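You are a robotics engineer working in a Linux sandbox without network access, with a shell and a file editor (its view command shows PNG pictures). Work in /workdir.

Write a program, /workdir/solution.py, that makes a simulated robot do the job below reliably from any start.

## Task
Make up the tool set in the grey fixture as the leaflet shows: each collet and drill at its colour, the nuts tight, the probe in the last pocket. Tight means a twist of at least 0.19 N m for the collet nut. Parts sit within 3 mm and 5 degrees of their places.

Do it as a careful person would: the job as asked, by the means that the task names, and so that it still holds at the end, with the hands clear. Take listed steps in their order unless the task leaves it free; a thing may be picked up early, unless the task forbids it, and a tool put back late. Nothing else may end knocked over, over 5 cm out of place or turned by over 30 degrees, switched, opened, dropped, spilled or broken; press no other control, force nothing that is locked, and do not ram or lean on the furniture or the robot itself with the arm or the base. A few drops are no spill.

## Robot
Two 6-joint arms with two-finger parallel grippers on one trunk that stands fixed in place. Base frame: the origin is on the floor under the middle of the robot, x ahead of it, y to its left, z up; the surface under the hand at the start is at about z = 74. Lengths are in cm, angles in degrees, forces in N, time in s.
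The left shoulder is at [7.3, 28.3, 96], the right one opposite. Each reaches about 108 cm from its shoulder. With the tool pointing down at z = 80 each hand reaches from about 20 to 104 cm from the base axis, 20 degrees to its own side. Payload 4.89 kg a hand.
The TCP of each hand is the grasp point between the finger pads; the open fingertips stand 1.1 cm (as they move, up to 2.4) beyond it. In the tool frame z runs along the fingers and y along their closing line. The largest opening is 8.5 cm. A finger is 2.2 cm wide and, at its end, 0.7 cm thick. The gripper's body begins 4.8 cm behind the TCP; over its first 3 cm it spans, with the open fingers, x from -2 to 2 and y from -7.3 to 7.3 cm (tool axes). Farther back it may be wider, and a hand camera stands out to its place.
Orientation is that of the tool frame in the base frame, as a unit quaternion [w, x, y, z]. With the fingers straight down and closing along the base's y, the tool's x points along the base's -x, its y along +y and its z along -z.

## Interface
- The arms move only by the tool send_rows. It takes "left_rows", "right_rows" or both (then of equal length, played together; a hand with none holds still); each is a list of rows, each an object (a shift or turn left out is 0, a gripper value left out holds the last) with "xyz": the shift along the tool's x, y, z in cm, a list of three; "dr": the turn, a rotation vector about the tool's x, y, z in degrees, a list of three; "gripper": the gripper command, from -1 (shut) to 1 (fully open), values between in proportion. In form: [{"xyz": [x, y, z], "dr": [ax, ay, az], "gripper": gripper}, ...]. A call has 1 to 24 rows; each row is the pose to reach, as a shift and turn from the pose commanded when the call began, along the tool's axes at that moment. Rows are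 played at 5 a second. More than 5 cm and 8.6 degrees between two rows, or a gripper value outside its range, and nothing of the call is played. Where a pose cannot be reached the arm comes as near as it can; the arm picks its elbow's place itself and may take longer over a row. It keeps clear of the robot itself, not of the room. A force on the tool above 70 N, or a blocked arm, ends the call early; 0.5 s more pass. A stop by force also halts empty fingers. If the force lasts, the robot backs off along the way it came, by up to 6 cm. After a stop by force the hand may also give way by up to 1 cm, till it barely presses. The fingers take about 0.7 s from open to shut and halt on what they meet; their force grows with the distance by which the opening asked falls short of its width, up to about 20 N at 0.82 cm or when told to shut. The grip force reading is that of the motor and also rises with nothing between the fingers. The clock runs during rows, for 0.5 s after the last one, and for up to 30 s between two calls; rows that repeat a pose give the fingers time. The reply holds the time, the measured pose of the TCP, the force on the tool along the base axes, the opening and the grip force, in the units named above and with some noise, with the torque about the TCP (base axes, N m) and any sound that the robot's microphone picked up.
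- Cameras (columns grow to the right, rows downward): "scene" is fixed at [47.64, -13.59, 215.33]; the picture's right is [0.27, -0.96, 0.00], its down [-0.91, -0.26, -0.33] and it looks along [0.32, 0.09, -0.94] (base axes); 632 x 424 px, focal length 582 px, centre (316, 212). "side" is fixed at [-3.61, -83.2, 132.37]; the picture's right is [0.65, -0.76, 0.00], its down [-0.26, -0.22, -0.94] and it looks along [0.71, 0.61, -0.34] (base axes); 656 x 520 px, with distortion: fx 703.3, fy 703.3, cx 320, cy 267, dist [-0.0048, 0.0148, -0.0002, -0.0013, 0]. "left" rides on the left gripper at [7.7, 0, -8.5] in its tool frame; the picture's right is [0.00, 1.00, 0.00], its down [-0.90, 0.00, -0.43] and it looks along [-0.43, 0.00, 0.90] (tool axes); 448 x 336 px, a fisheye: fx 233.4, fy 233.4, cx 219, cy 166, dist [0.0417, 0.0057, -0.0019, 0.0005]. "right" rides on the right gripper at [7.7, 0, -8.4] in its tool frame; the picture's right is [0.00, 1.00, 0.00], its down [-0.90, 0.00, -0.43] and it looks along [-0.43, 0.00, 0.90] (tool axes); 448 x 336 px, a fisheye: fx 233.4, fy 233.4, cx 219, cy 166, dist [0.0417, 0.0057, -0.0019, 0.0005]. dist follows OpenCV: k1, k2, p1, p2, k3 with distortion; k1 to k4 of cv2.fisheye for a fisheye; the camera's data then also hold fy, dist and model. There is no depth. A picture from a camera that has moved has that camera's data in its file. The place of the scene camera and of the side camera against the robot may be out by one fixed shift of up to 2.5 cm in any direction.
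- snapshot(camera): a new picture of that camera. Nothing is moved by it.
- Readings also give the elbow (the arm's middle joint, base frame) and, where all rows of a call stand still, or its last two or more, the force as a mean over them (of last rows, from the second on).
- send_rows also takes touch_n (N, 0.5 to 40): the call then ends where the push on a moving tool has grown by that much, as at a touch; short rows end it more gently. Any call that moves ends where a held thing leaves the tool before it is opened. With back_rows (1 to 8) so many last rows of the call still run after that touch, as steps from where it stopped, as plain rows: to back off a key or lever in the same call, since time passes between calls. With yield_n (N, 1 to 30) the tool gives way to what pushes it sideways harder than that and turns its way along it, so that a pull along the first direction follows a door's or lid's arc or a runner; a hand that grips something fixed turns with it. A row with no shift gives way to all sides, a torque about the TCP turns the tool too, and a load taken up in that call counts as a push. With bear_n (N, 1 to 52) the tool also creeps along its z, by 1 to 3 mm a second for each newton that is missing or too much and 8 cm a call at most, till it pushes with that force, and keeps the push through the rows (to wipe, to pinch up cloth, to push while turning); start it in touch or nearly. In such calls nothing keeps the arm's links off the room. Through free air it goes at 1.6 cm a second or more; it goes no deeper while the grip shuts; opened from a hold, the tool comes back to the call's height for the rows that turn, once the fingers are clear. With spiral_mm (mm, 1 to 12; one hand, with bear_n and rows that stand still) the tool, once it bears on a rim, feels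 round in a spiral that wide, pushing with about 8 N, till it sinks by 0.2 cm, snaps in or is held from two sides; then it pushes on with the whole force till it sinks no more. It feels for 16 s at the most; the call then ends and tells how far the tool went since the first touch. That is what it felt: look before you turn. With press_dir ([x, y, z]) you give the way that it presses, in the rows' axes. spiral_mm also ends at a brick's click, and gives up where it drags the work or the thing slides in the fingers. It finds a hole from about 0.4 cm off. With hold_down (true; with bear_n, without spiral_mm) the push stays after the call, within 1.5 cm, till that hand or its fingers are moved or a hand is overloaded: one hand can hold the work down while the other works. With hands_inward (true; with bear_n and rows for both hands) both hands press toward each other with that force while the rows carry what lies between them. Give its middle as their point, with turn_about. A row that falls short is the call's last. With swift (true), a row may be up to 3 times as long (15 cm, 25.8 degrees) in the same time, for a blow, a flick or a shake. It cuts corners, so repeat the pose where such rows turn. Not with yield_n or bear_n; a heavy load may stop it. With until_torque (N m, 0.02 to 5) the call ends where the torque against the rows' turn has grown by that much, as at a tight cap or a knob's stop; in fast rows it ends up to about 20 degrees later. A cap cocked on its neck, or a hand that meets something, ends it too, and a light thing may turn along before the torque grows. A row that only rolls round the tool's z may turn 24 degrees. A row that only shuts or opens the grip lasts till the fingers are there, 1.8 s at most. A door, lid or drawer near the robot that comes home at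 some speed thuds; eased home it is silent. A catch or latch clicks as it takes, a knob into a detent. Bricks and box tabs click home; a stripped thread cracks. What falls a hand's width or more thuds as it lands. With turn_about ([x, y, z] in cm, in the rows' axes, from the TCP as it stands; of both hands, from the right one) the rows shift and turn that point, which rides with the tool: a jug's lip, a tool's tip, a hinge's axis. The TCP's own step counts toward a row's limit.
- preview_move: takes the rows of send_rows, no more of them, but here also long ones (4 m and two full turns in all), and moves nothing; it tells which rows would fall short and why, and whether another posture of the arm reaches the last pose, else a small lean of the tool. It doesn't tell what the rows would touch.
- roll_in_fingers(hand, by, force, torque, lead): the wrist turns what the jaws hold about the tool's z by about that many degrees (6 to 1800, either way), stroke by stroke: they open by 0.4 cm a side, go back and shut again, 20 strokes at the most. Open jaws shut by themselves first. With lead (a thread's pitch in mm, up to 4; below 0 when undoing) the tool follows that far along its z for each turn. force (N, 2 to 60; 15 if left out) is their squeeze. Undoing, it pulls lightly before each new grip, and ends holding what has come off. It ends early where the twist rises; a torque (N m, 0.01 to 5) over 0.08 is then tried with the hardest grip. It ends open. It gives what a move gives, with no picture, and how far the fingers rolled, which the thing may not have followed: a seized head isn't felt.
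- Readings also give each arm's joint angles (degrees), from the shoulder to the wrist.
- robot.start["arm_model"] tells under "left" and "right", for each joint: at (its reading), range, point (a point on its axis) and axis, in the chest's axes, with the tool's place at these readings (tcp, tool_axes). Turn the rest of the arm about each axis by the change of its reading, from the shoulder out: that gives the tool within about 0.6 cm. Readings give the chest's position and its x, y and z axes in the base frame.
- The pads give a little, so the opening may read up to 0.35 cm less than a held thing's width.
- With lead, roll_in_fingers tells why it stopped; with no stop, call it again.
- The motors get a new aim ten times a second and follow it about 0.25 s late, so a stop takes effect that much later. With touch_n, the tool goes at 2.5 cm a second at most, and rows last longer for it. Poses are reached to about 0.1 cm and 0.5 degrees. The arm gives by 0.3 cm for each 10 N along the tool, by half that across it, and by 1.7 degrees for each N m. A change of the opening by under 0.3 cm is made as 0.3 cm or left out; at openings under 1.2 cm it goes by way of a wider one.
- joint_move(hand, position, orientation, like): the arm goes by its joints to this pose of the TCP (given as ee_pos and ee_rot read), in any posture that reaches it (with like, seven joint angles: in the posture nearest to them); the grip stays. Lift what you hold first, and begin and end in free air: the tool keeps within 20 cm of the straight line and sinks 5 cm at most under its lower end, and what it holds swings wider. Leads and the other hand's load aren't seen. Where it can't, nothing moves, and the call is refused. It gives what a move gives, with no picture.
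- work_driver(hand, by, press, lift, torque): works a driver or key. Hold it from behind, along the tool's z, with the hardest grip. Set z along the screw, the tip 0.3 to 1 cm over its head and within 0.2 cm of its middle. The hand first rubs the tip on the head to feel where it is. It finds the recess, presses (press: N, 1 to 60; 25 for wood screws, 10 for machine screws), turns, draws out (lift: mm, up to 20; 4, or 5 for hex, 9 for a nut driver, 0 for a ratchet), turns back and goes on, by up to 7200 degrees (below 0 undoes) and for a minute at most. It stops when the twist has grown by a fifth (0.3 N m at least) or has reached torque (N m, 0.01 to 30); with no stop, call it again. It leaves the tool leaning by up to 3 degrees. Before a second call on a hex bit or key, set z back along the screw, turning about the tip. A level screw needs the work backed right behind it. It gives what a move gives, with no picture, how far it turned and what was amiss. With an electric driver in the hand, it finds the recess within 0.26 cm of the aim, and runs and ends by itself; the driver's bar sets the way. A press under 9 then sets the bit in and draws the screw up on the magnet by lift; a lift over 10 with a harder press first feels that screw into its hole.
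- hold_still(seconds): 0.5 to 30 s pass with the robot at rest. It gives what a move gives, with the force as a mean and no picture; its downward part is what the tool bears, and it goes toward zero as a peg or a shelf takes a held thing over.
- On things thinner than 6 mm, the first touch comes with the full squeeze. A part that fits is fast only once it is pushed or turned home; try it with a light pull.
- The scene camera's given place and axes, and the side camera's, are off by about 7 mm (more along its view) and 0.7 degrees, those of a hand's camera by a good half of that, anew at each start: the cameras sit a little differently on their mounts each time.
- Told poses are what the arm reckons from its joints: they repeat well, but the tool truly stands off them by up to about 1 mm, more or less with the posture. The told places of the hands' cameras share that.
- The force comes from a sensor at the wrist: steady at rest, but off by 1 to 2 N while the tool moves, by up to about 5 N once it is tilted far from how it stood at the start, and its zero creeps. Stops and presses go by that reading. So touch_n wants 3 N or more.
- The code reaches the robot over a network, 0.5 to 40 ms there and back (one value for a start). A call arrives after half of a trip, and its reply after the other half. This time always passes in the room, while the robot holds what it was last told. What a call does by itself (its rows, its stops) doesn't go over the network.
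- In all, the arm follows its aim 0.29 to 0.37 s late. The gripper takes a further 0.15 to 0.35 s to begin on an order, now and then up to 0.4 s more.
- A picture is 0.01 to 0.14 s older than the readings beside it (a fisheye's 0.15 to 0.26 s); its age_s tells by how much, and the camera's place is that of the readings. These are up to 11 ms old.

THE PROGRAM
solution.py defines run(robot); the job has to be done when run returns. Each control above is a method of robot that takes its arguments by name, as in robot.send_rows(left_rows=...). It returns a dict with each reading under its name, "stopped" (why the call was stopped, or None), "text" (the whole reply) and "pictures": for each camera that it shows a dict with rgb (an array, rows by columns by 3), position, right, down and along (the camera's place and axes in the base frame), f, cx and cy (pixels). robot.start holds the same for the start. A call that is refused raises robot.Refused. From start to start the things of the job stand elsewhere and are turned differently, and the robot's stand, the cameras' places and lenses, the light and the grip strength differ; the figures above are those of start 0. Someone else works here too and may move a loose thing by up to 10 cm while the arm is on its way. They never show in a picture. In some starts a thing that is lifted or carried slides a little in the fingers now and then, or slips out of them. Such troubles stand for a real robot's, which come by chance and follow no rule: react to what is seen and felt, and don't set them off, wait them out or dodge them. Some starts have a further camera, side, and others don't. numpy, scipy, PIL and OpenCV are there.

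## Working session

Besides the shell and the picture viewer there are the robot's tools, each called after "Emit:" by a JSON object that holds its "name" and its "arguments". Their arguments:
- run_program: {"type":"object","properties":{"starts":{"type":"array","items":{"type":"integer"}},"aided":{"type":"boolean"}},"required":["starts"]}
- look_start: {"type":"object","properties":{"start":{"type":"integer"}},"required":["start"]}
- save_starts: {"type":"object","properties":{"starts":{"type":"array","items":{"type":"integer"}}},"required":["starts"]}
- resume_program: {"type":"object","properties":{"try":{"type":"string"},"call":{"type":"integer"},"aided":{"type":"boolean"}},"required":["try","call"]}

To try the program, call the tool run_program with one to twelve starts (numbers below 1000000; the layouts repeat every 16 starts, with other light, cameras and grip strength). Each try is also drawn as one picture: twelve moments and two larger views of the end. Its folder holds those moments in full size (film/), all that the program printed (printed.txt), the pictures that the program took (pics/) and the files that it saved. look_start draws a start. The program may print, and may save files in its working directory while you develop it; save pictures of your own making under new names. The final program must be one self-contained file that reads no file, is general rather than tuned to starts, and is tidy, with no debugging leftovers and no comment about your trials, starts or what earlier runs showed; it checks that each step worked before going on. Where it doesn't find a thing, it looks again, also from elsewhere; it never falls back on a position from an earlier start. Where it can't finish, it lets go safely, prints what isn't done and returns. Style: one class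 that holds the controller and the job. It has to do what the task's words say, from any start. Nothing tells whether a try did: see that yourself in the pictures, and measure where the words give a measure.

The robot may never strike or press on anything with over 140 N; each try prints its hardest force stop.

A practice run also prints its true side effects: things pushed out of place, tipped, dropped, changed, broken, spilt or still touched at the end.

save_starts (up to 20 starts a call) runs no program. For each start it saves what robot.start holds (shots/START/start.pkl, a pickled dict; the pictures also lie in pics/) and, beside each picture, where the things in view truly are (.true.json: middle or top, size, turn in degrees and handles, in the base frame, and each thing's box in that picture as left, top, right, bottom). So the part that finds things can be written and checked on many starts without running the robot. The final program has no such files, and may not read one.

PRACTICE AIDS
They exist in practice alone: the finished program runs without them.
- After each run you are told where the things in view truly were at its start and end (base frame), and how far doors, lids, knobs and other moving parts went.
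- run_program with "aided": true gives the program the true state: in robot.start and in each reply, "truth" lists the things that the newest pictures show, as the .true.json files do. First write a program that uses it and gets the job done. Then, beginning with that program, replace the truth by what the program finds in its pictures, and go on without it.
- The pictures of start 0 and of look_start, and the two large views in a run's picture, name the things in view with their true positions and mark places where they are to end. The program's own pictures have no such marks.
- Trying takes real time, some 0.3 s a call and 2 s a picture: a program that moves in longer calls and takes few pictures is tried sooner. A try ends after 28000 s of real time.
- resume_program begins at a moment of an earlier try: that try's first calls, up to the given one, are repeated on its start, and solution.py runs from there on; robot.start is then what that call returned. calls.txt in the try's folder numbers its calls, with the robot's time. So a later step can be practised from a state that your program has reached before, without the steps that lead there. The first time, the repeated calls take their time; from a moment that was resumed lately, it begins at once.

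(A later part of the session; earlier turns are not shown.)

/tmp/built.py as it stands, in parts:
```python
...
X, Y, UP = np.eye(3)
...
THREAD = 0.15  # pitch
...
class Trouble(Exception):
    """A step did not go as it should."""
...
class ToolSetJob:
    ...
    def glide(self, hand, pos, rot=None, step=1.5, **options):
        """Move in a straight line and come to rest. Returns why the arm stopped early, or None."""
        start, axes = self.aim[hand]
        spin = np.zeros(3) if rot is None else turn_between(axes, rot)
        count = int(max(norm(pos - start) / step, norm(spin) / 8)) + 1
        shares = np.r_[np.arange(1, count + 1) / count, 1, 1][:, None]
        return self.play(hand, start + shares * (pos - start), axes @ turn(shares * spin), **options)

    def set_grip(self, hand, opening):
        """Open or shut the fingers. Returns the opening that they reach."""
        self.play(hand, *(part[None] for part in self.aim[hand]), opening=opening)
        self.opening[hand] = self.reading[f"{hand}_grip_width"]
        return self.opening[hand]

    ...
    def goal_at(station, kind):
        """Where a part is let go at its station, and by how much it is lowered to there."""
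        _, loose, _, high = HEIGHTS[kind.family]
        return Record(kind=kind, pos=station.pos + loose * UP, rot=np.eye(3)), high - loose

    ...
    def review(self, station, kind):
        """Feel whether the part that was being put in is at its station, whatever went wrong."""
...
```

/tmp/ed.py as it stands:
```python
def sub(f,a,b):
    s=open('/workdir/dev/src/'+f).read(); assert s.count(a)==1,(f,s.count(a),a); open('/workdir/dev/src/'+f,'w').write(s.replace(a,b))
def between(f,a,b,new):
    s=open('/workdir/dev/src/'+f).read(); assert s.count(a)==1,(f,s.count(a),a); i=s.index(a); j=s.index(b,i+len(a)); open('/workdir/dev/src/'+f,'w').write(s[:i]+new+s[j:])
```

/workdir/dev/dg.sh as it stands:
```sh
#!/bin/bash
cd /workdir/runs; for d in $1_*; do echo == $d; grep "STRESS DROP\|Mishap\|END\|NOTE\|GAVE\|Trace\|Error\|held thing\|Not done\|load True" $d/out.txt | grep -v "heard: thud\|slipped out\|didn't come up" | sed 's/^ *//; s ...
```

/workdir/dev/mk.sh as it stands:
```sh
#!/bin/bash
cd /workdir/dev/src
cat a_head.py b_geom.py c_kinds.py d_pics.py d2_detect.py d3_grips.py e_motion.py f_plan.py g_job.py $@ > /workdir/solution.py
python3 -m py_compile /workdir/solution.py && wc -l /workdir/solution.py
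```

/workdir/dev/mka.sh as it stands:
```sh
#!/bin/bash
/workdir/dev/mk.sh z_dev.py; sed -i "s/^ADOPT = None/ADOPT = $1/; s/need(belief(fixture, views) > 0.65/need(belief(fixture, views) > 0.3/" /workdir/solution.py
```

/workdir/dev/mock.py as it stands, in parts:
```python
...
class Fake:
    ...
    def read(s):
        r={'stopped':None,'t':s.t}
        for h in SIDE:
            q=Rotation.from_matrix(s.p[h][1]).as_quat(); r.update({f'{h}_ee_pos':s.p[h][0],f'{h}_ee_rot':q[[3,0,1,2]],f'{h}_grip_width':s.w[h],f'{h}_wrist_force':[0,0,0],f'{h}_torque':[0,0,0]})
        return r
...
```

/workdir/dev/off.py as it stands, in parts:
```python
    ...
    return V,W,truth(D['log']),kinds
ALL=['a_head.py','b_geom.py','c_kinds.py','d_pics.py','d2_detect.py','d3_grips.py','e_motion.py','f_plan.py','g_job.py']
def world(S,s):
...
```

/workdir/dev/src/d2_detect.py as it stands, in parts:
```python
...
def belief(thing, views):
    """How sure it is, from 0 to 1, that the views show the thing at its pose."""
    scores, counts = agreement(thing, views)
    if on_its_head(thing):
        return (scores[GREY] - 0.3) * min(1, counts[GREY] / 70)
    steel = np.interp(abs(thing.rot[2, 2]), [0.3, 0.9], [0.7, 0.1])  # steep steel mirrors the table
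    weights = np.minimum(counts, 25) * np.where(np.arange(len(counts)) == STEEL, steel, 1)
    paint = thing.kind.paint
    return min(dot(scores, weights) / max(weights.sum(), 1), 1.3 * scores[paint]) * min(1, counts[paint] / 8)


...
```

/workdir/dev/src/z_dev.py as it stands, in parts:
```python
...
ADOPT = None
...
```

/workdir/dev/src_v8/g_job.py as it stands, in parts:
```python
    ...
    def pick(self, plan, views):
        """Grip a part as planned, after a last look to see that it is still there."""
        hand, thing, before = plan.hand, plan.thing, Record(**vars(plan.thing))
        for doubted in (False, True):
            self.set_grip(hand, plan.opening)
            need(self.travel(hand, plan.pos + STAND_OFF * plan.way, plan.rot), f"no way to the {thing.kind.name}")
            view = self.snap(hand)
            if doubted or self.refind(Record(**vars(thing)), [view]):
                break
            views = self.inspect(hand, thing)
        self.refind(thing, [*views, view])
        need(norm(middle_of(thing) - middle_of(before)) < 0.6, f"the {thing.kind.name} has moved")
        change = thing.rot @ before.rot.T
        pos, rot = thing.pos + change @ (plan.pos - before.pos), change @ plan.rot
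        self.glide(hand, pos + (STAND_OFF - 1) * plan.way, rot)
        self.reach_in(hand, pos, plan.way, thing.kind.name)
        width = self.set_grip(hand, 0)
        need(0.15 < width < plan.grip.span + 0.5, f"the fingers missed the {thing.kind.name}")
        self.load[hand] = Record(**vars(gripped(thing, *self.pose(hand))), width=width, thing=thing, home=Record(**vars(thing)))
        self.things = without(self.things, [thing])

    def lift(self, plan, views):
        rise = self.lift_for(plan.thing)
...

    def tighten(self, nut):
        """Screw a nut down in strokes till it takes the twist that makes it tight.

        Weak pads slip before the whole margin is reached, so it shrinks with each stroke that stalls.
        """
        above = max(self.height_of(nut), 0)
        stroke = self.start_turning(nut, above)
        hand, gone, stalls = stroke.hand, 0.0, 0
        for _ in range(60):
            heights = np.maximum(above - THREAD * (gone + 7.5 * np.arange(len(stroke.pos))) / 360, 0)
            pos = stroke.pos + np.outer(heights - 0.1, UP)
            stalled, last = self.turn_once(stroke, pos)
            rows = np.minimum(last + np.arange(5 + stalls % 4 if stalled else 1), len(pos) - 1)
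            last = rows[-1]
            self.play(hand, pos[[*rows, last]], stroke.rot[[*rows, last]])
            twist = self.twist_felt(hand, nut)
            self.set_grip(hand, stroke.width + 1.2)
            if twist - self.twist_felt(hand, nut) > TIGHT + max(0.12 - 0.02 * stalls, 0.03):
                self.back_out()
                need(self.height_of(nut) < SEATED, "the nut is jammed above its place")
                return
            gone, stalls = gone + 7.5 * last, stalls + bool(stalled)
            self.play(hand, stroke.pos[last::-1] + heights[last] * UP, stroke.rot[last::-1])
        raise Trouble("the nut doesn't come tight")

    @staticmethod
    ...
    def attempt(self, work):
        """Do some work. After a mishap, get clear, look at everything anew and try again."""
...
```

```bash
cd /workdir; dev/dg.sh 031; grep -v "stopped" runs/031_start80/out.txt | grep -v "^    [a-z ]*\[" | cut -c1-190 | head -50; dev/mka.sh "(tuple(range(12)), (94.86,18.04,74), 1, 1)"
```

```text
== 031_start80
END calls 149 sim 1626.4 real 79 cpu 41 mem 314

#38 t1377 survey 
    take_stock #82 cpu23 [] missing []
    rummage #94 cpu24 [[70.3 -2.  74. ]] missing []
START 1316.7
#94 t1479 fill green green collet
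  #94 t1479 stage left green collet[70.29 -2.04 75.75]t180 green collet[90.   -2.95 87.6 ]t0 3.65
    #101 refind green collet[70.25 -1.94 75.75]t180 b0.33 n2
    #101 t1505 pick plan(left green collet[70.25 -1.94 75.75]t180 z[ 0.8   0.33 -0.5 ] cam0.9 w2.44 o3.4 s0.53) [_,_]
      #104 refind green collet[70.16 -2.06 75.75]t180 b0.16 n1
      #111 refind green collet[70.24 -1.92 75.75]t180 b0.30 n2
      #114 refind green collet[70.19 -2.04 75.75]t180 b0.41 n3
    #122 load False green collet[75.16 60.01 78.06]t90 err[0.06 0.01 0.06]t90 w2.29
    -> release green collet[75.07 60.02 75.29]t90 err[-0.13 -0.38  0.19]t83
  #130 refind green collet[75.11 60.4  75.14]t85 err[-0.09 -0.    0.04]t83 b0.72 n2
  #130 t1581 pick plan(left green collet[75.11 60.4  75.14]t85 err[-0.09 -0.    0.04]t83 z[ 0.18 -0.01 -0.98] cam0.2 w2.44 o4.6 s1.60) [_,_]
    #133 refind green collet[75.16 60.39 75.14]t85 err[-0.04 -0.01  0.04]t83 b0.85 n1
    #133 refind green collet[75.1  60.38 75.1 ]t83 err[-0.1  -0.02 -0.  ]t83 b0.73 n3
  #137 t1593 lower left green collet[90.   -2.95 87.6 ]t0 err[ 14.8  -63.35  10.5 ]t83 3.65
    #140 load False green collet[89.81 -2.96 91.36]t0 err[-0.09 -0.06 -0.04]t1 w2.44
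    -> release green collet[90.07 -3.   87.61]t0 err[ 0.07 -0.1   1.11]t0
  -> lower green collet[90.07 -3.   87.61]t0 err[ 0.07 -0.1   1.11]t0
  #148 feel True above -0.07 green collet[90.   -2.95 86.43]t0 err[-0.   -0.05 -0.07]t0 F0.0,-0.2
#148 t1621 let_go 
END calls 149 sim 1626.4 real 79 cpu 41 mem 314
2152 /workdir/solution.py
```

```bash
cd /workdir; sed -i 's|counts\[GREY\] / 70)|counts[GREY] / 38)|' dev/src/d2_detect.py; dev/mka.sh "(tuple(range(12)), (94.86,18.04,74), 1, 1)"
```

```text
2152 /workdir/solution.py
```

Emit:
{"name": "resume_program", "arguments": {"try": "029_start84", "call": 856, "aided": true}}

```text
start 84: the program crashed; ended at 2102 s after 37 calls; force stops 0; side effects: none; picture: runs/032_start84/film.png
truly, at the start (base frame, cm): collet holder middle [101.3, 21.0, 76.2], turned 83.0 degrees; red-topped collet middle [81.3, 10.5, 76.2], turned -84.0 degrees; red-banded drill middle [82.3, -10.7, 79.0], turned -89.0 degrees; collet holder middle [85.0, 39.1, 80.6], turned -179.0 degrees; blue-topped collet middle [79.2, 29.3, 75.7], turned -129.0 degrees; blue-banded drill middle [82.4, -20.7, 79.2], turned -89.0 degrees; collet holder middle [87.3, 51.2, 76.2], turned 72.0 degrees; green-topped collet middle [84.8, 0.6, 75.7], turned 177.0 degrees; green-banded drill middle [82.2, -5.7, 79.5], turned -89.0 degrees; collet holder middle [82.8, -42.2, 76.2], turned 0.0 degrees; yellow-topped collet middle [80.8, 15.4, 76.2], turned -84.0 degrees; yellow-banded drill middle [82.3, -15.7, 79.7], turned -89.0 degrees; setting probe middle [95.3, -24.2, 76.2], turned 86.0 degrees; collet nut middle [72.7, 19.7, 75.1], turned -68.0 degrees; collet nut middle [73.1, 8.5, 75.1], turned -139.0 degrees; collet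 nut middle [69.5, -1.6, 75.1], turned -17.0 degrees
truly, at the end (base frame, cm): collet holder middle [95.0, 2.0, 81.0], turned -89.0 degrees; red-topped collet middle [95.0, 18.0, 86.6], turned -57.0 degrees; red-banded drill middle [94.9, 18.0, 88.0], turned -98.0 degrees; collet holder middle [95.0, 18.0, 81.0], turned 90.0 degrees; blue-topped collet middle [94.9, 10.0, 86.5], turned -135.0 degrees; blue-banded drill middle [95.0, 10.0, 88.2], turned -111.0 degrees; collet holder middle [95.0, 10.0, 81.0], turned -90.0 degrees; green-topped collet middle [95.0, 2.0, 86.5], turned -155.0 degrees; green-banded drill middle [95.0, 1.9, 88.5], turned -82.0 degrees; collet holder middle [95.0, -6.0, 81.0], turned -91.0 degrees; yellow-topped collet middle [95.0, -6.0, 86.5], turned -110.0 degrees; yellow-banded drill middle [95.0, -6.0, 88.7], turned -82.0 degrees; setting probe middle [101.5, -25.5, 76.2], turned 107.0 degrees; collet nut middle [94.7, 17.7, 87.5], turned -85.0 degrees; collet nut middle [73.1, 8.5, 75.1], turned -139.0 degrees; collet nut middle [69.5, -1.6, 75.1], turned -17.0 degrees
Traceback (most recent call last):
  File "solution.py", line 2139, in run
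    if len(ADOPT) > 3: job.step = todo[0]; job.review(*job.step)
                                           ~~~~~~~~~~^^^^^^^^^^^
  File "solution.py", line 2085, in traced
    try: r = plain(self, *a, **k)
             ~~~~~^^^^^^^^^^^^^^^
  File "solution.py", line 1940, in review
    if self.feel(part, 5.0):
       ~~~~~~~~~^^^^^^^^^^^
  File "solution.py", line 2085, in traced
    try: r = plain(self, *a, **k)
             ~~~~~^^^^^^^^^^^^^^^
  File "solution.py", line 1825, in feel
    need(np.isfinite(plan.score), f"no room to touch the {part.kind.name}")
    ~~~~^^^^^^^^^^^^^^^^^^^^^^^^^^^^^^^^^^^^^^^^^^^^^^^^^^^^^^^^^^^^^^^^^^^
  File "solution.py", line 980, in need
    raise Trouble(complaint)
<run_path>.Trouble: no room to touch the nut
```

```bash
cd /workdir; dev/dg.sh 032; grep -v "^    [a-z ]*\[" runs/032_start84/out.txt | cut -c1-190 | head -70
```

```text
== 032_start84

#37 t2102 review red nut
  #37 TROUBLE in feel: no room to touch the nut
```

```bash
cd /workdir; python3 - <<'E'
s=open('dev/src/z_dev.py').read()
a='''        if len(ADOPT) > 3: job.step = todo[0]; job.review(*job.step)
'''
b='''        if len(ADOPT) > 3: todo[0][0].parts.append(job.goal_at(*todo[0])[0])
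'''
assert a in s; open('dev/src/z_dev.py','w').write(s.replace(a,b))
E
dev/mka.sh "(tuple(range(12)), (94.86,18.04,74), 1, 1)"
```

```text
2152 /workdir/solution.py
```

Emit:
{"name": "resume_program", "arguments": {"try": "029_start84", "call": 856, "aided": true}}

```text
start 84: the program ran to its end; ended at 4172 s after 881 calls; force stops 0; side effects: none; picture: runs/033_start84/film.png
truly, at the start (base frame, cm): collet holder middle [101.3, 21.0, 76.2], turned 83.0 degrees; red-topped collet middle [81.3, 10.5, 76.2], turned -84.0 degrees; red-banded drill middle [82.3, -10.7, 79.0], turned -89.0 degrees; collet holder middle [85.0, 39.1, 80.6], turned -179.0 degrees; blue-topped collet middle [79.2, 29.3, 75.7], turned -129.0 degrees; blue-banded drill middle [82.4, -20.7, 79.2], turned -89.0 degrees; collet holder middle [87.3, 51.2, 76.2], turned 72.0 degrees; green-topped collet middle [84.8, 0.6, 75.7], turned 177.0 degrees; green-banded drill middle [82.2, -5.7, 79.5], turned -89.0 degrees; collet holder middle [82.8, -42.2, 76.2], turned 0.0 degrees; yellow-topped collet middle [80.8, 15.4, 76.2], turned -84.0 degrees; yellow-banded drill middle [82.3, -15.7, 79.7], turned -89.0 degrees; setting probe middle [95.3, -24.2, 76.2], turned 86.0 degrees; collet nut middle [72.7, 19.7, 75.1], turned -68.0 degrees; collet nut middle [73.1, 8.5, 75.1], turned -139.0 degrees; collet nut middle [69.5, -1.6, 75.1], turned -17.0 degrees
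truly, at the end (base frame, cm): collet holder middle [95.0, 2.0, 81.0], turned -89.0 degrees; red-topped collet middle [95.0, 18.0, 86.5], turned -34.0 degrees; red-banded drill middle [94.9, 18.0, 88.0], turned -115.0 degrees; collet holder middle [95.0, 18.0, 81.0], turned 88.0 degrees; blue-topped collet middle [94.9, 10.0, 86.5], turned -135.0 degrees; blue-banded drill middle [95.0, 10.0, 88.2], turned -111.0 degrees; collet holder middle [95.0, 10.0, 81.0], turned -90.0 degrees; green-topped collet middle [95.0, 2.0, 86.5], turned -155.0 degrees; green-banded drill middle [95.0, 1.9, 88.5], turned -82.0 degrees; collet holder middle [95.0, -6.0, 81.0], turned -91.0 degrees; yellow-topped collet middle [95.0, -6.0, 86.5], turned -110.0 degrees; yellow-banded drill middle [95.0, -6.0, 88.7], turned -82.0 degrees; setting probe middle [101.5, -25.5, 76.2], turned 107.0 degrees; collet nut middle [95.0, 18.0, 87.3], turned -107.0 degrees; collet nut middle [73.1, 8.5, 75.1], turned -139.0 degrees; collet nut middle [69.5, -1.6, 75.1], turned -17.0 degrees
```

```bash
cd /workdir; dev/dg.sh 033; grep -v "^    [a-z ]*\[" runs/033_start84/out.txt | cut -c1-190 | head -70
```

```text
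== 033_start84
      2 Mishap: the nut doesn't come tight.
END calls 881 sim 4171.9 real 1692 cpu 44 mem 260
 -0.    0.04 
#37 t2102 survey 
    take_stock #75 cpu12 [] missing []
    rummage #90 cpu13 [[94.86 18.04 74.  ]] missing []
START 2048.9
#90 t2196 fill red nut
  #90 t2196 tighten nut[95.02 18.03 87.62]t0 err[0.32 0.33 0.12]t21
    #94 stopped in row 16 (left hand): the force on the tool chang
    #95 feel True above 0.27 nut[95.02 18.03 87.59]t0 err[0.32 0.33 0.09]t20 F-1.3,-0.1
    -> stroke_for stroke(left 19 z[ 0.21  0.27 -0.94] cam-0.3)
    #105 stopped in row 5 (left hand): the torque grew by the amoun
    #398 TROUBLE in tighten: the nut doesn't come tight
Mishap: the nut doesn't come tight.
#398 t3010 let_go 
#400 t3012 review red nut
  #404 stopped in row 12 (left hand): the force on the tool chang
  #405 feel True above -0.18 nut[95.02 18.03 87.14]t0 err[ 0.12  0.03 -0.06]t0 F-0.4,1.5
#405 t3027 survey 
    take_stock #442 cpu27 [] missing []
    rummage #456 cpu29 [[94.69 17.59 89.27]] missing []
#456 t3121 fill red nut
  #456 t3121 tighten nut[95.02 18.03 87.14]t0 err[ 0.12  0.03 -0.06]t0
    #460 stopped in row 17 (left hand): the force on the tool chang
    #461 feel True above -0.18 nut[95.02 18.03 87.14]t0 err[ 0.12  0.03 -0.06]t0 F-0.8,1.9
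    -> stroke_for stroke(left 16 z[ 0.65  0.27 -0.71] cam-0.7)
    #764 TROUBLE in tighten: the nut doesn't come tight
Mishap: the nut doesn't come tight.
#764 t3915 let_go 
#766 t3918 review red nut
  #770 stopped in row 8 (left hand): the force on the tool change
  #771 feel True above 0.43 nut[95.02 18.03 87.75]t0 err[ 0.02  0.03 -0.05]t0 F-0.7,1.2
#771 t3936 survey 
    take_stock #808 cpu42 [] missing []
    rummage #822 cpu43 [[93.98 17.59 88.45]] missing []
#822 t4026 fill red nut
  #822 t4026 tighten nut[95.02 18.03 87.75]t0 err[ 0.02  0.03 -0.05]t0
    #826 stopped in row 17 (left hand): the force on the tool chang
    #827 feel True above 0.44 nut[95.02 18.03 87.76]t0 err[ 0.02  0.03 -0.04]t0 F-0.3,1.4
    -> stroke_for stroke(left 17 z[ 0.27  0.21 -0.94] cam-0.3)
    #872 stopped in row 17 (left hand): the torque grew by the amou
    #879 stopped in row 15 (left hand): the force on the tool chang
    #880 feel True above -0.03 nut[95.02 18.03 87.29]t0 err[ 0.02  0.03 -0.01]t0 F-0.2,1.6
  twists [ 0.    0.04  0.02 -0.01  0.01  0.01  0.01 -0.01  0.05  0.   -0.    0.01  0.02  0.04  0.04 -0.02 -0.03  0.04 -0.01  0.01  0.03  0.02  0.03  0.    0.01  0.03 -0.01 -0.   -0.02  0.02 
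  0.02  0.03  0.02 -0.01  0.04  0.02  0.04  0.02  0.03  0.04 -0.01  0.05  0.08  0.03  0.01  0.02  0.03  0.07  0.04  0.04  0.03  0.01  0.02  0.03  0.06  0.06  0.05  0.01 -0.05  0.    0.01 -0.
  0.03 -0.02  0.02  0.05 -0.03 -0.01  0.03  0.02  0.06 -0.01  0.02  0.03  0.02 -0.01  0.03  0.   -0.02  0.05 -0.01 -0.02 -0.02  0.03  0.02  0.   -0.02 -0.02 -0.01  0.03 -0.04  0.01  0.01 -0.
 -0.03 -0.05 -0.02 -0.05  0.03  0.02  0.    0.   -0.01  0.01  0.03 -0.01  0.03 -0.04 -0.03  0.02 -0.01  0.   -0.01 -0.01 -0.05  0.05  0.01  0.06  0.03  0.04  0.06  0.08  0.03  0.52]
#880 t4167 let_go 
END calls 881 sim 4171.9 real 1692 cpu 44 mem 260
```

```bash
cd /workdir; python3 - <<'E'
import glob,re,collections
c=collections.Counter()
for f in glob.glob('runs/02[0-9]_*/out.txt'):
    s=open(f).read()
    for m in re.finditer(r'stroke\(\w+ (\d+) [^\n]*\n(?:(?!stroke\()[^\n]*\n){0,14}? *twists \[([^\]]*)\]',s):
        n=len(m[2].split()); c[int(n*(int(m[1])-1)*7.5//180*180)]+=1
print(sorted(c.items()))
E
cd dev; python3 - <<'E'
from ed import *
sub('g_job.py','''        for _ in range(60):
            heights''','''        while gone < 360 * (above / THREAD + 4) and stalls < 30:
            heights''')
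sub('g_job.py','''        raise Trouble("the nut doesn't come tight")
''','''        self.set_grip(hand, 0)
        self.glide(hand, stroke.pos[0] + 1.5 * UP, step=0.3, touch_n=8)
        self.glide(hand, stroke.pos[0], step=0.3, touch_n=4)
        self.way_out = hand, stroke.way[0], stroke.width + 1.2
        raise Trouble("the nut doesn't come tight")
''')
sub('g_job.py','''with each stroke that stalls.
''','''with each stroke that stalls.
        A nut that doesn't catch the thread is lifted and set on anew for the next attempt.
''')
E
cd ..; dev/mka.sh "(tuple(range(12)), (94.86,18.04,74), 1, 1)"
```

```text
[(0, 11), (180, 12), (360, 3), (540, 3), (720, 3), (1080, 34), (1260, 12), (1440, 1), (8460, 1)]
2157 /workdir/solution.py
```

Emit:
{"name": "resume_program", "arguments": {"try": "029_start84", "call": 856, "aided": true}}

```text
start 84: the program ran to its end; ended at 2745 s after 328 calls; force stops 0; side effects: none; picture: runs/034_start84/film.png
truly, at the start (base frame, cm): collet holder middle [101.3, 21.0, 76.2], turned 83.0 degrees; red-topped collet middle [81.3, 10.5, 76.2], turned -84.0 degrees; red-banded drill middle [82.3, -10.7, 79.0], turned -89.0 degrees; collet holder middle [85.0, 39.1, 80.6], turned -179.0 degrees; blue-topped collet middle [79.2, 29.3, 75.7], turned -129.0 degrees; blue-banded drill middle [82.4, -20.7, 79.2], turned -89.0 degrees; collet holder middle [87.3, 51.2, 76.2], turned 72.0 degrees; green-topped collet middle [84.8, 0.6, 75.7], turned 177.0 degrees; green-banded drill middle [82.2, -5.7, 79.5], turned -89.0 degrees; collet holder middle [82.8, -42.2, 76.2], turned 0.0 degrees; yellow-topped collet middle [80.8, 15.4, 76.2], turned -84.0 degrees; yellow-banded drill middle [82.3, -15.7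, 79.7], turned -89.0 degrees; setting probe middle [95.3, -24.2, 76.2], turned 86.0 degrees; collet nut middle [72.7, 19.7, 75.1], turned -68.0 degrees; collet nut middle [73.1, 8.5, 75.1], turned -139.0 degrees; collet nut middle [69.5, -1.6, 75.1], turned -17.0 degrees
truly, at the end (base frame, cm): collet holder middle [95.0, 2.0, 81.0], turned -89.0 degrees; red-topped collet middle [95.0, 17.9, 86.5], turned -61.0 degrees; red-banded drill middle [95.0, 18.0, 88.0], turned -102.0 degrees; collet holder middle [95.0, 18.0, 81.0], turned 88.0 degrees; blue-topped collet middle [94.9, 10.0, 86.5], turned -135.0 degrees; blue-banded drill middle [95.0, 10.0, 88.2], turned -111.0 degrees; collet holder middle [95.0, 10.0, 81.0], turned -90.0 degrees; green-topped collet middle [95.0, 2.0, 86.5], turned -155.0 degrees; green-banded drill middle [95.0, 1.9, 88.5], turned -82.0 degrees; collet holder middle [95.0, -6.0, 81.0], turned -91.0 degrees; yellow-topped collet middle [95.0, -6.0, 86.5], turned -110.0 degrees; yellow-banded drill middle [95.0, -6.0, 88.7], turned -82.0 degrees; setting probe middle [101.5, -25.5, 76.2], turned 107.0 degrees; collet nut middle [95.0, 18.0, 87.3], turned -26.0 degrees; collet nut middle [73.1, 8.5, 75.1], turned -139.0 degrees; collet nut middle [69.5, -1.6, 75.1], turned -17.0 degrees
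```

```bash
cd /workdir; dev/dg.sh 034; grep -v "^    [a-z ]*\[" runs/034_start84/out.txt | cut -c1-190 | head -70
```

```text
== 034_start84
Mishap: the nut doesn't come tight.
END calls 328 sim 2745.5 real 369 cpu 29 mem 242
 0.28  0.76] 
#37 t2102 survey 
    take_stock #75 cpu14 [] missing []
    rummage #90 cpu15 [[94.86 18.04 74.  ]] missing []
START 2048.9
#90 t2196 fill red nut
  #90 t2196 tighten nut[95.03 18.02 87.62]t0 err[0.33 0.32 0.12]t21
    #94 stopped in row 15 (left hand): the force on the tool chang
    #95 feel True above 0.40 nut[95.03 18.02 87.72]t0 err[0.33 0.32 0.22]t20 F-0.9,0.1
    -> stroke_for stroke(left 19 z[ 0.21  0.27 -0.94] cam-0.3)
    #105 stopped in row 5 (left hand): the torque grew by the amoun
    #196 stopped in row 7 (left hand): the force on the tool change
    #196 TROUBLE in tighten: the nut doesn't come tight
Mishap: the nut doesn't come tight.
#196 t2464 let_go 
#198 t2467 review red nut
  #202 stopped in row 9 (left hand): the force on the tool change
  #203 feel True above 0.41 nut[95.03 18.02 87.73]t0 err[ 0.13  0.02 -0.07]t0 F-0.6,0.9
#203 t2483 survey 
    take_stock #240 cpu27 [] missing []
    rummage #254 cpu28 [[94.7  17.58 89.4 ]] missing []
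#254 t2574 fill red nut
  #254 t2574 tighten nut[95.03 18.02 87.73]t0 err[ 0.13  0.02 -0.07]t0
    #258 stopped in row 16 (left hand): the force on the tool chang
    #259 feel True above 0.41 nut[95.03 18.02 87.73]t0 err[ 0.13  0.02 -0.07]t0 F-0.7,0.3
    -> stroke_for stroke(left 16 z[ 0.65  0.27 -0.71] cam-0.7)
    #309 stopped in row 10 (left hand): the torque grew by the amou
    #314 stopped in row 3 (left hand): the torque grew by the amoun
    #319 stopped in row 3 (left hand): the torque grew by the amoun
    #326 stopped in row 16 (left hand): the force on the tool chang
    #327 feel True above -0.06 nut[95.03 18.02 87.26]t0 err[ 0.03  0.02 -0.04]t0 F-0.5,1.4
  twists [ 0.03  0.03  0.01  0.01  0.01 -0.   -0.    0.01  0.02  0.02  0.04 -0.    0.01  0.03  0.01  0.02 -0.01 -0.   -0.02  0.08  0.01  0.02 -0.06  0.04  0.03  0.05  0.11 -0.    0.17  0.28 
#327 t2740 let_go 
END calls 328 sim 2745.5 real 369 cpu 29 mem 242
```

```bash
cd /workdir; python3 - <<'E'
import glob,re,collections
for f in sorted(glob.glob('runs/02[0-9]_*/out.txt')):
    s=open(f).read()
    for m in re.finditer(r'twists \[([^\]]*)\]',s):
        n=len(m[1].split())
        if n>15: print(f,n,' '.join(m[1].split()[-14:]))
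E
```

```text
runs/022_start34/out.txt 82 0.12 0.12 0.18 0.15 0.14 0.12 0.1 0.15 0.15 0.14 0.14 0.14 0.19 0.32
runs/022_start34/out.txt 26 0.18 0.25 0.18 0.22 0.29 0.21 0.18 0.24 0.13 0.29 0.15 0.21 0.18 0.32
runs/023_start46/out.txt 17 0.04 0.02 0.1 0.05 0.07 0.03 0.04 0.01 0.03 0.01 0.02 0.22 0.16 0.61
runs/024_start63/out.txt 25 0.03 0.01 0.04 0.05 0.01 0.05 0.02 0.05 0.01 0.09 0.05 0.04 0.2 0.31
```

```bash
cd /workdir; grep -n "twists" -A4 runs/022_start34/out.txt | grep -v "#" | cut -c1-260; grep -c "torque grew" runs/022_start34/out.txt;  grep -n "twists" -B22 runs/024_start63/out.txt | grep "torque\|twists\|feel" | cut -c1-220 | tail -32
```

```text
256:  twists [0.04 0.38]
--
370:  twists [0.03 0.01 0.16 0.15 0.17 0.14 0.18 0.16 0.13 0.12 0.18 0.15 0.14 0.21 0.17 0.17 0.14 0.14 0.13 0.16 0.13 0.19 0.13 0.12 0.17 0.3  0.22 0.1  0.16 0.19 0.15 0.15 0.13 0.14 0.16 0.15 0.16 0.15 0.17
371- 0.16 0.13 0.17 0.16 0.12 0.18 0.17 0.18 0.17 0.16 0.15 0.15 0.14 0.11 0.19 0.13 0.17 0.15 0.15 0.19 0.12 0.14 0.08 0.14 0.19 0.19 0.09 0.19 0.16 0.12 0.12 0.18 0.15 0.14 0.12 0.1  0.15 0.15 0.14
372- 0.14 0.14 0.19 0.32]
--
390:  twists [0.04 0.35]
--
433:  twists [ 0.06  0.05  0.1   0.05  0.   -0.02  0.05  0.02  0.04  0.01  0.03  0.26  0.18  0.25  0.18  0.22  0.29  0.21  0.18  0.24  0.13  0.29  0.15  0.21  0.18  0.32]
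111
205-  #488 feel True above 0.07 yellow drill[94.98 -1.03 88.82]t0 F1.3,0.3
218-    #512 feel True above 0.54 nut[95.02 22.82 87.86]t0 F1.6,0.6
220-    #567 stopped in row 5 (left hand): the torque grew by the amoun
222-    #575 feel True above 0.09 nut[95.02 22.82 87.41]t0 F1.2,0.5
223:  twists [ 0.05  0.02  0.07  0.04  0.06  0.01  0.06  0.05  0.01 -0.    0.36]
236-    #599 feel True above 0.55 nut[95.03 14.84 87.87]t0 F0.9,1.0
238-    #654 stopped in row 14 (left hand): the torque grew by the amou
239-    #659 stopped in row 3 (left hand): the torque grew by the amoun
240-    #664 stopped in row 5 (left hand): the torque grew by the amoun
241-    #669 stopped in row 4 (left hand): the torque grew by the amoun
243-    #677 feel True above 0.08 nut[95.03 14.84 87.4 ]t0 F1.4,0.3
244:  twists [0.03 0.04 0.07 0.04 0.05 0.03 0.05 0.05 0.05 0.04 0.27 0.28 0.16 0.26]
256-    #701 feel True above 0.53 nut[94.93  7.08 87.85]t0 F0.8,0.9
258-    #821 stopped in row 7 (left hand): the torque grew by the amoun
259-    #826 stopped in row 4 (left hand): the torque grew by the amoun
261-    #834 feel True above 0.06 nut[94.93  7.08 87.38]t0 F0.6,0.3
262:  twists [ 0.07  0.02  0.02 -0.01  0.06  0.05  0.01  0.07  0.02  0.02  0.04  0.03  0.01  0.04  0.05  0.01  0.05  0.02  0.05  0.01  0.09  0.05  0.04  0.2   0.31]
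275-    #859 feel True above 0.42 nut[95.02 -1.21 87.74]t0 F-1.0,0.8
277-    #915 stopped in row 7 (right hand): the torque grew by the amou
278-    #920 stopped in row 3 (right hand): the torque grew by the amou
279-    #925 stopped in row 3 (right hand): the torque grew by the amou
281-    #933 feel True above -0.02 nut[95.02 -1.21 87.3 ]t0 F-1.0,1.0
282:  twists [0.02 0.03 0.04 0.02 0.04 0.02 0.07 0.01 0.04 0.03 0.07 0.04 0.36]
```

```bash
cd /workdir/dev; python3 - <<'E'
from ed import *
sub('g_job.py','''        while gone < 360 * (above / THREAD + 4) and stalls < 30:
''','''        for _ in range(60):
''')
between('g_job.py','''        self.set_grip(hand, 0)
        self.glide(hand, stroke.pos[0] + 1.5''','''        raise Trouble("the nut doesn't come tight")''','''            if stalls < 3 and gone > 360 * (above / THREAD + 4):
                self.set_on_anew(stroke)
                raise Trouble("the nut didn't catch the thread")
''')
sub('g_job.py','''        A nut that doesn't catch the thread is lifted and set on anew for the next attempt.
''','')
sub('g_job.py','''    def tighten(self, nut):''','''    def set_on_anew(self, stroke):
        """Lift the nut that the open hand is around, and set it down again."""
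        self.set_grip(stroke.hand, 0)
        self.glide(stroke.hand, stroke.pos[0] + 1.5 * UP, step=0.3, touch_n=8)
        self.glide(stroke.hand, stroke.pos[0], step=0.3, touch_n=4)
        self.way_out = stroke.hand, stroke.way[0], stroke.width + 1.2

    def tighten(self, nut):''')
E
cd ..; dev/mk.sh; awk 'length>125' solution.py | wc -l; awk 'length>132' solution.py | wc -l; python3 -m pyflakes solution.py 2>&1 | head; python3 - <<'E'
import ast,re,collections
s=open('/workdir/solution.py').read(); t=ast.parse(s)
names=collections.Counter(re.findall(r'[A-Za-z_]\w*',s))
for n in ast.walk(t):
    if isinstance(n,(ast.FunctionDef,ast.ClassDef)) and names[n.name]<2: print('unused def',n.name)
    if isinstance(n,ast.Name) and isinstance(n.ctx,ast.Store) and names[n.id]<2: print('unused name',n.id)
    if isinstance(n,ast.FunctionDef):
        st={x.id for x in ast.walk(n) if isinstance(x,ast.Name) and isinstance(x.ctx,ast.Store)}|{a.arg for a in n.args.args}
        ld={x.id for x in ast.walk(n) if isinstance(x,ast.Name) and isinstance(x.ctx,ast.Load)}
        if st-ld-{'_'}: print(n.name,st-ld-{'_'})
E
awk 'length>125 {print FILENAME":"FNR": "length}' dev/src/[a-g]*.py | tr '\n' ' '
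```

```text
2015 /workdir/solution.py
18
6
python3.13: No module named pyflakes
dev/src/d2_detect.py:131: 129 dev/src/d3_grips.py:84: 129 dev/src/d_pics.py:230: 131 dev/src/e_motion.py:148: 131 dev/src/e_motion.py:226: 136 dev/src/e_motion.py:265: 129 dev/src/e_motion.py:306: 129 dev/src/e_motion.py:328: 128 dev/src/f_plan.py:17: 139 dev/src/f_plan.py:22: 128 dev/src/f_plan.py:30: 134 dev/src/f_plan.py:80: 134 dev/src/f_plan.py:128: 127 dev/src/f_plan.py:135: 128 dev/src/f_plan.py:194: 147 dev/src/f_plan.py:209: 134 dev/src/f_survey0.py:4: 131 dev/src/f_survey0.py:9: 151 dev/src/f_survey0.py:14: 135 dev/src/f_survey0.py:18: 126 dev/src/f_survey0.py:46: 174 dev/src/g_job.py:46: 128 dev/src/g_job.py:52: 131 
```

```bash
cd /workdir; rm dev/src/f_survey0.py; awk 'length>120 {sub(/.*\//,"",FILENAME); print FILENAME":"FNR":"$0}' dev/src/[a-g]*.py
```

```text
c_kinds.py:77:                           (9.7, 0.64, PLAIN), (8.8, 0.64, PLAIN), (8.8, 0, PLAIN)], family="holder", count=4, paint=DARK)
d2_detect.py:50:        self.table = 1 if open_ground is None else cv2.fillConvexPoly(np.zeros(self.shape), cv2.convexHull(open_ground), 1)
d2_detect.py:54:        points = (np.dstack([*np.indices(self.shape) * PITCH, np.full(self.shape, height)]) + self.corner).astype(np.float32)
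d2_detect.py:107:    shown = [view for view in views if thing.kind.boxes is not None or in_sight(view, points, project(view, points)).any()]
d2_detect.py:131:    together = other.kind.boxes is None and norm(middle_of(thing) - middle_of(other)) < min(thing.kind.radius, other.kind.radius)
d2_detect.py:198:    streams = [(kind, overview.guesses(rests)) for kind in kinds for rests in (any_poses if fallen else rest_poses)(kind)]
d2_detect.py:213:        hints = [thing for thing in fitted if thing.kind is kind and not any(clashes(thing, other, 0.7) for other in found)]
d3_grips.py:21:    pos = np.outer(depth, UP) + np.outer(corner * np.sign(pitch * (90 - np.abs(pitch))), X) - site[:, None] * rot[:, :, 2]
d3_grips.py:84:    pos[:, 2] = skin_of(thing)[:, 2].min() + np.maximum(share * thing.kind.radius, 0.2) - (points[..., 2] - fingers[:, 3]).min(1)
d_pics.py:167:            step = np.linalg.solve((effect.T * trust) @ effect + np.eye(len(state)), (effect.T * trust) @ offset - state)
d_pics.py:230:            way, material = way_of(pictured(view, point, tangent, inward)[3]), np.where(np.isin(material, METALS), PLAIN, material)
e_motion.py:17:TAPS = sorted(itertools.product(0.16 * np.arange(-3, 4), (0, 0.14, -0.14)), key=lambda tap: np.hypot(tap[0], 2 * tap[1]))
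e_motion.py:141:        routes.sort(key=lambda way: norm(np.diff(np.r_[way[0], way[1][::-1]], axis=0) * [2, 2, 1.5, 0.6, 0.6, 0.3]).sum())
e_motion.py:148:            legs = [np.linspace(a, b, int(np.abs((b - a) * [3, 3, 2, 1, 1, 0.6]).max() / 3) + 2) for a, b in zip(stops, stops[1:])]
e_motion.py:226:        views = [self.look(hand, target, target + distance * (np.cos(slope) * way + np.sin(slope) * UP), -way * np.sign(elevation - 50))
e_motion.py:240:                    views.append(self.look(hand, around + np.multiply(target, [1, side, 1]), around + eye * [1, side, 1],
e_motion.py:258:        guess = next(Overview(views, rough.pos - [15, 35, 0], rough.pos + [15, 35, 0]).guesses(rest_poses(FIXTURE)[0]), None)
e_motion.py:265:        fixture = Record(kind=FIXTURE, pos=(fits[0].pos + fits[1].pos) / 2, rot=frame(UP, fits[0].rot[:, 0] + fits[1].rot[:, 0]))
e_motion.py:269:        shown = np.sum([[np.clip(likeness(view, paint, project(view, labels)), 0, 1).sum(1) for paint in COLOURS.values()]
e_motion.py:306:        views = [self.look(hand_for(site), site + 3 * UP, site + 28 * UP + 11 * way) for way in heading(np.arange(0, 360, 60.0))]
e_motion.py:309:        doubted = [part for part in self.loose(*PARTS) if norm(middle_of(part) - site) < 14 and belief(part, views) < 0.5
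e_motion.py:328:                if count + scatter == 0 or self.missing(PARTS) and all(norm((site - other)[:2]) > 5 for other in sites[:count]):
f_plan.py:17:        able = able[self.room(spheres[::9, :3] @ np.swapaxes(rot[able], -1, -2) + pos[able, None], spheres[::9, 3], [thing]) > least - 0.2]
f_plan.py:22:            shut[able] = np.minimum(shut[able], self.clearance(hand, pos[able] + height * UP, rot[able], width, ignore=[thing]))
f_plan.py:30:                room[left] = np.minimum(room[left], self.clearance(hand, pos[left] + back * out[left], rot[left], wide, also=[thing]))
f_plan.py:55:        tops = [block.pos[2] + block.kind.length for block in self.blocks() if distance_to(block, thing.pos + 0.2 * UP) < 0]
f_plan.py:80:        return max(((*self.best_grip(thing), thing) for thing in things), key=lambda option: option[0], default=(-np.inf, None, None))
f_plan.py:99:        cost = (0.02 * norm(middles - middle_of(thing)) + 0.02 * norm(middles - goal.pos) + 0.03 * np.abs(norm(home) - 80)
f_plan.py:122:        ends = [slid(thing, slides, 1, thing.pos + end * kind.length * thing.rot[:, 2], thing.rot)[0] for end in (0.2, 0.7)]
f_plan.py:128:            pos, rot = slid(thing, slides, 1, *tool_poses(lying, grip.pos[index], grip.rot[index], roll + 180.0 * (pitch < 0)))
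f_plan.py:135:        slides.rating = 2 * handy + 0.5 * np.minimum(room, 5).mean(1) - 0.04 * norm(slides.shift) - 0.008 * np.abs(slides.angle)
f_plan.py:152:            left = self.clear_slides(thing, straightened, self.within_reach(plan, slides, [thing]), [thing, *self.blocks()])
f_plan.py:182:                plan = Record(hand=hand, thing=stand, part=part, grip=Record(span=width), pos=pos[index], rot=rot[index],
f_plan.py:194:        lines += [(end, sense * (90 + np.sign(end) * slant)) for end in (-0.46, 0.42) for sense in (1, -1) for slant in (0, 60) if kind.length > 4]
f_plan.py:197:            way, swing = along * axis + across * side, np.degrees(np.arctan(np.sign(share) * across * lengths / kind.length))
f_plan.py:200:            pos, rot, merit = shoving_poses(thing, middle_of(thing) + share * kind.length * axis if share else centre, way)
f_plan.py:209:                    plans += [Record(hand=hand, thing=thing, pos=pos[best], rot=rot[best], way=out[best], slide=one_of(slides, index),
f_plan.py:210:                                     push=(slides.length[index] + 0.4) * way, score=score[best] + slides.rating[index] - 3)
f_plan.py:228:                strokes.append((rating, Record(hand=hand, width=grip.width, pos=pos[line], rot=rot[line], way=way[line])))
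g_job.py:46:        self.load[hand] = Record(**vars(gripped(thing, *self.pose(hand))), width=width, thing=thing, home=Record(**vars(thing)))
g_job.py:52:        need(self.load[plan.hand].width > plan.grip.width - 0.7, f"the fingers took the {plan.thing.kind.name} at the wrong place")
g_job.py:53:        need(not self.glide(plan.hand, self.aim[plan.hand][0] + rise * UP), f"the {plan.thing.kind.name} didn't come up")
g_job.py:236:            things = self.loose(HOLDER) + [probe for probe in self.loose(PROBE) if middle_of(probe)[0] > filled.pos[0] - 6]
g_job.py:304:        need(self.travel(stroke.hand, start + STAND_OFF * stroke.way[0], stroke.rot[0]), f"no way to the {part.kind.name}")
```

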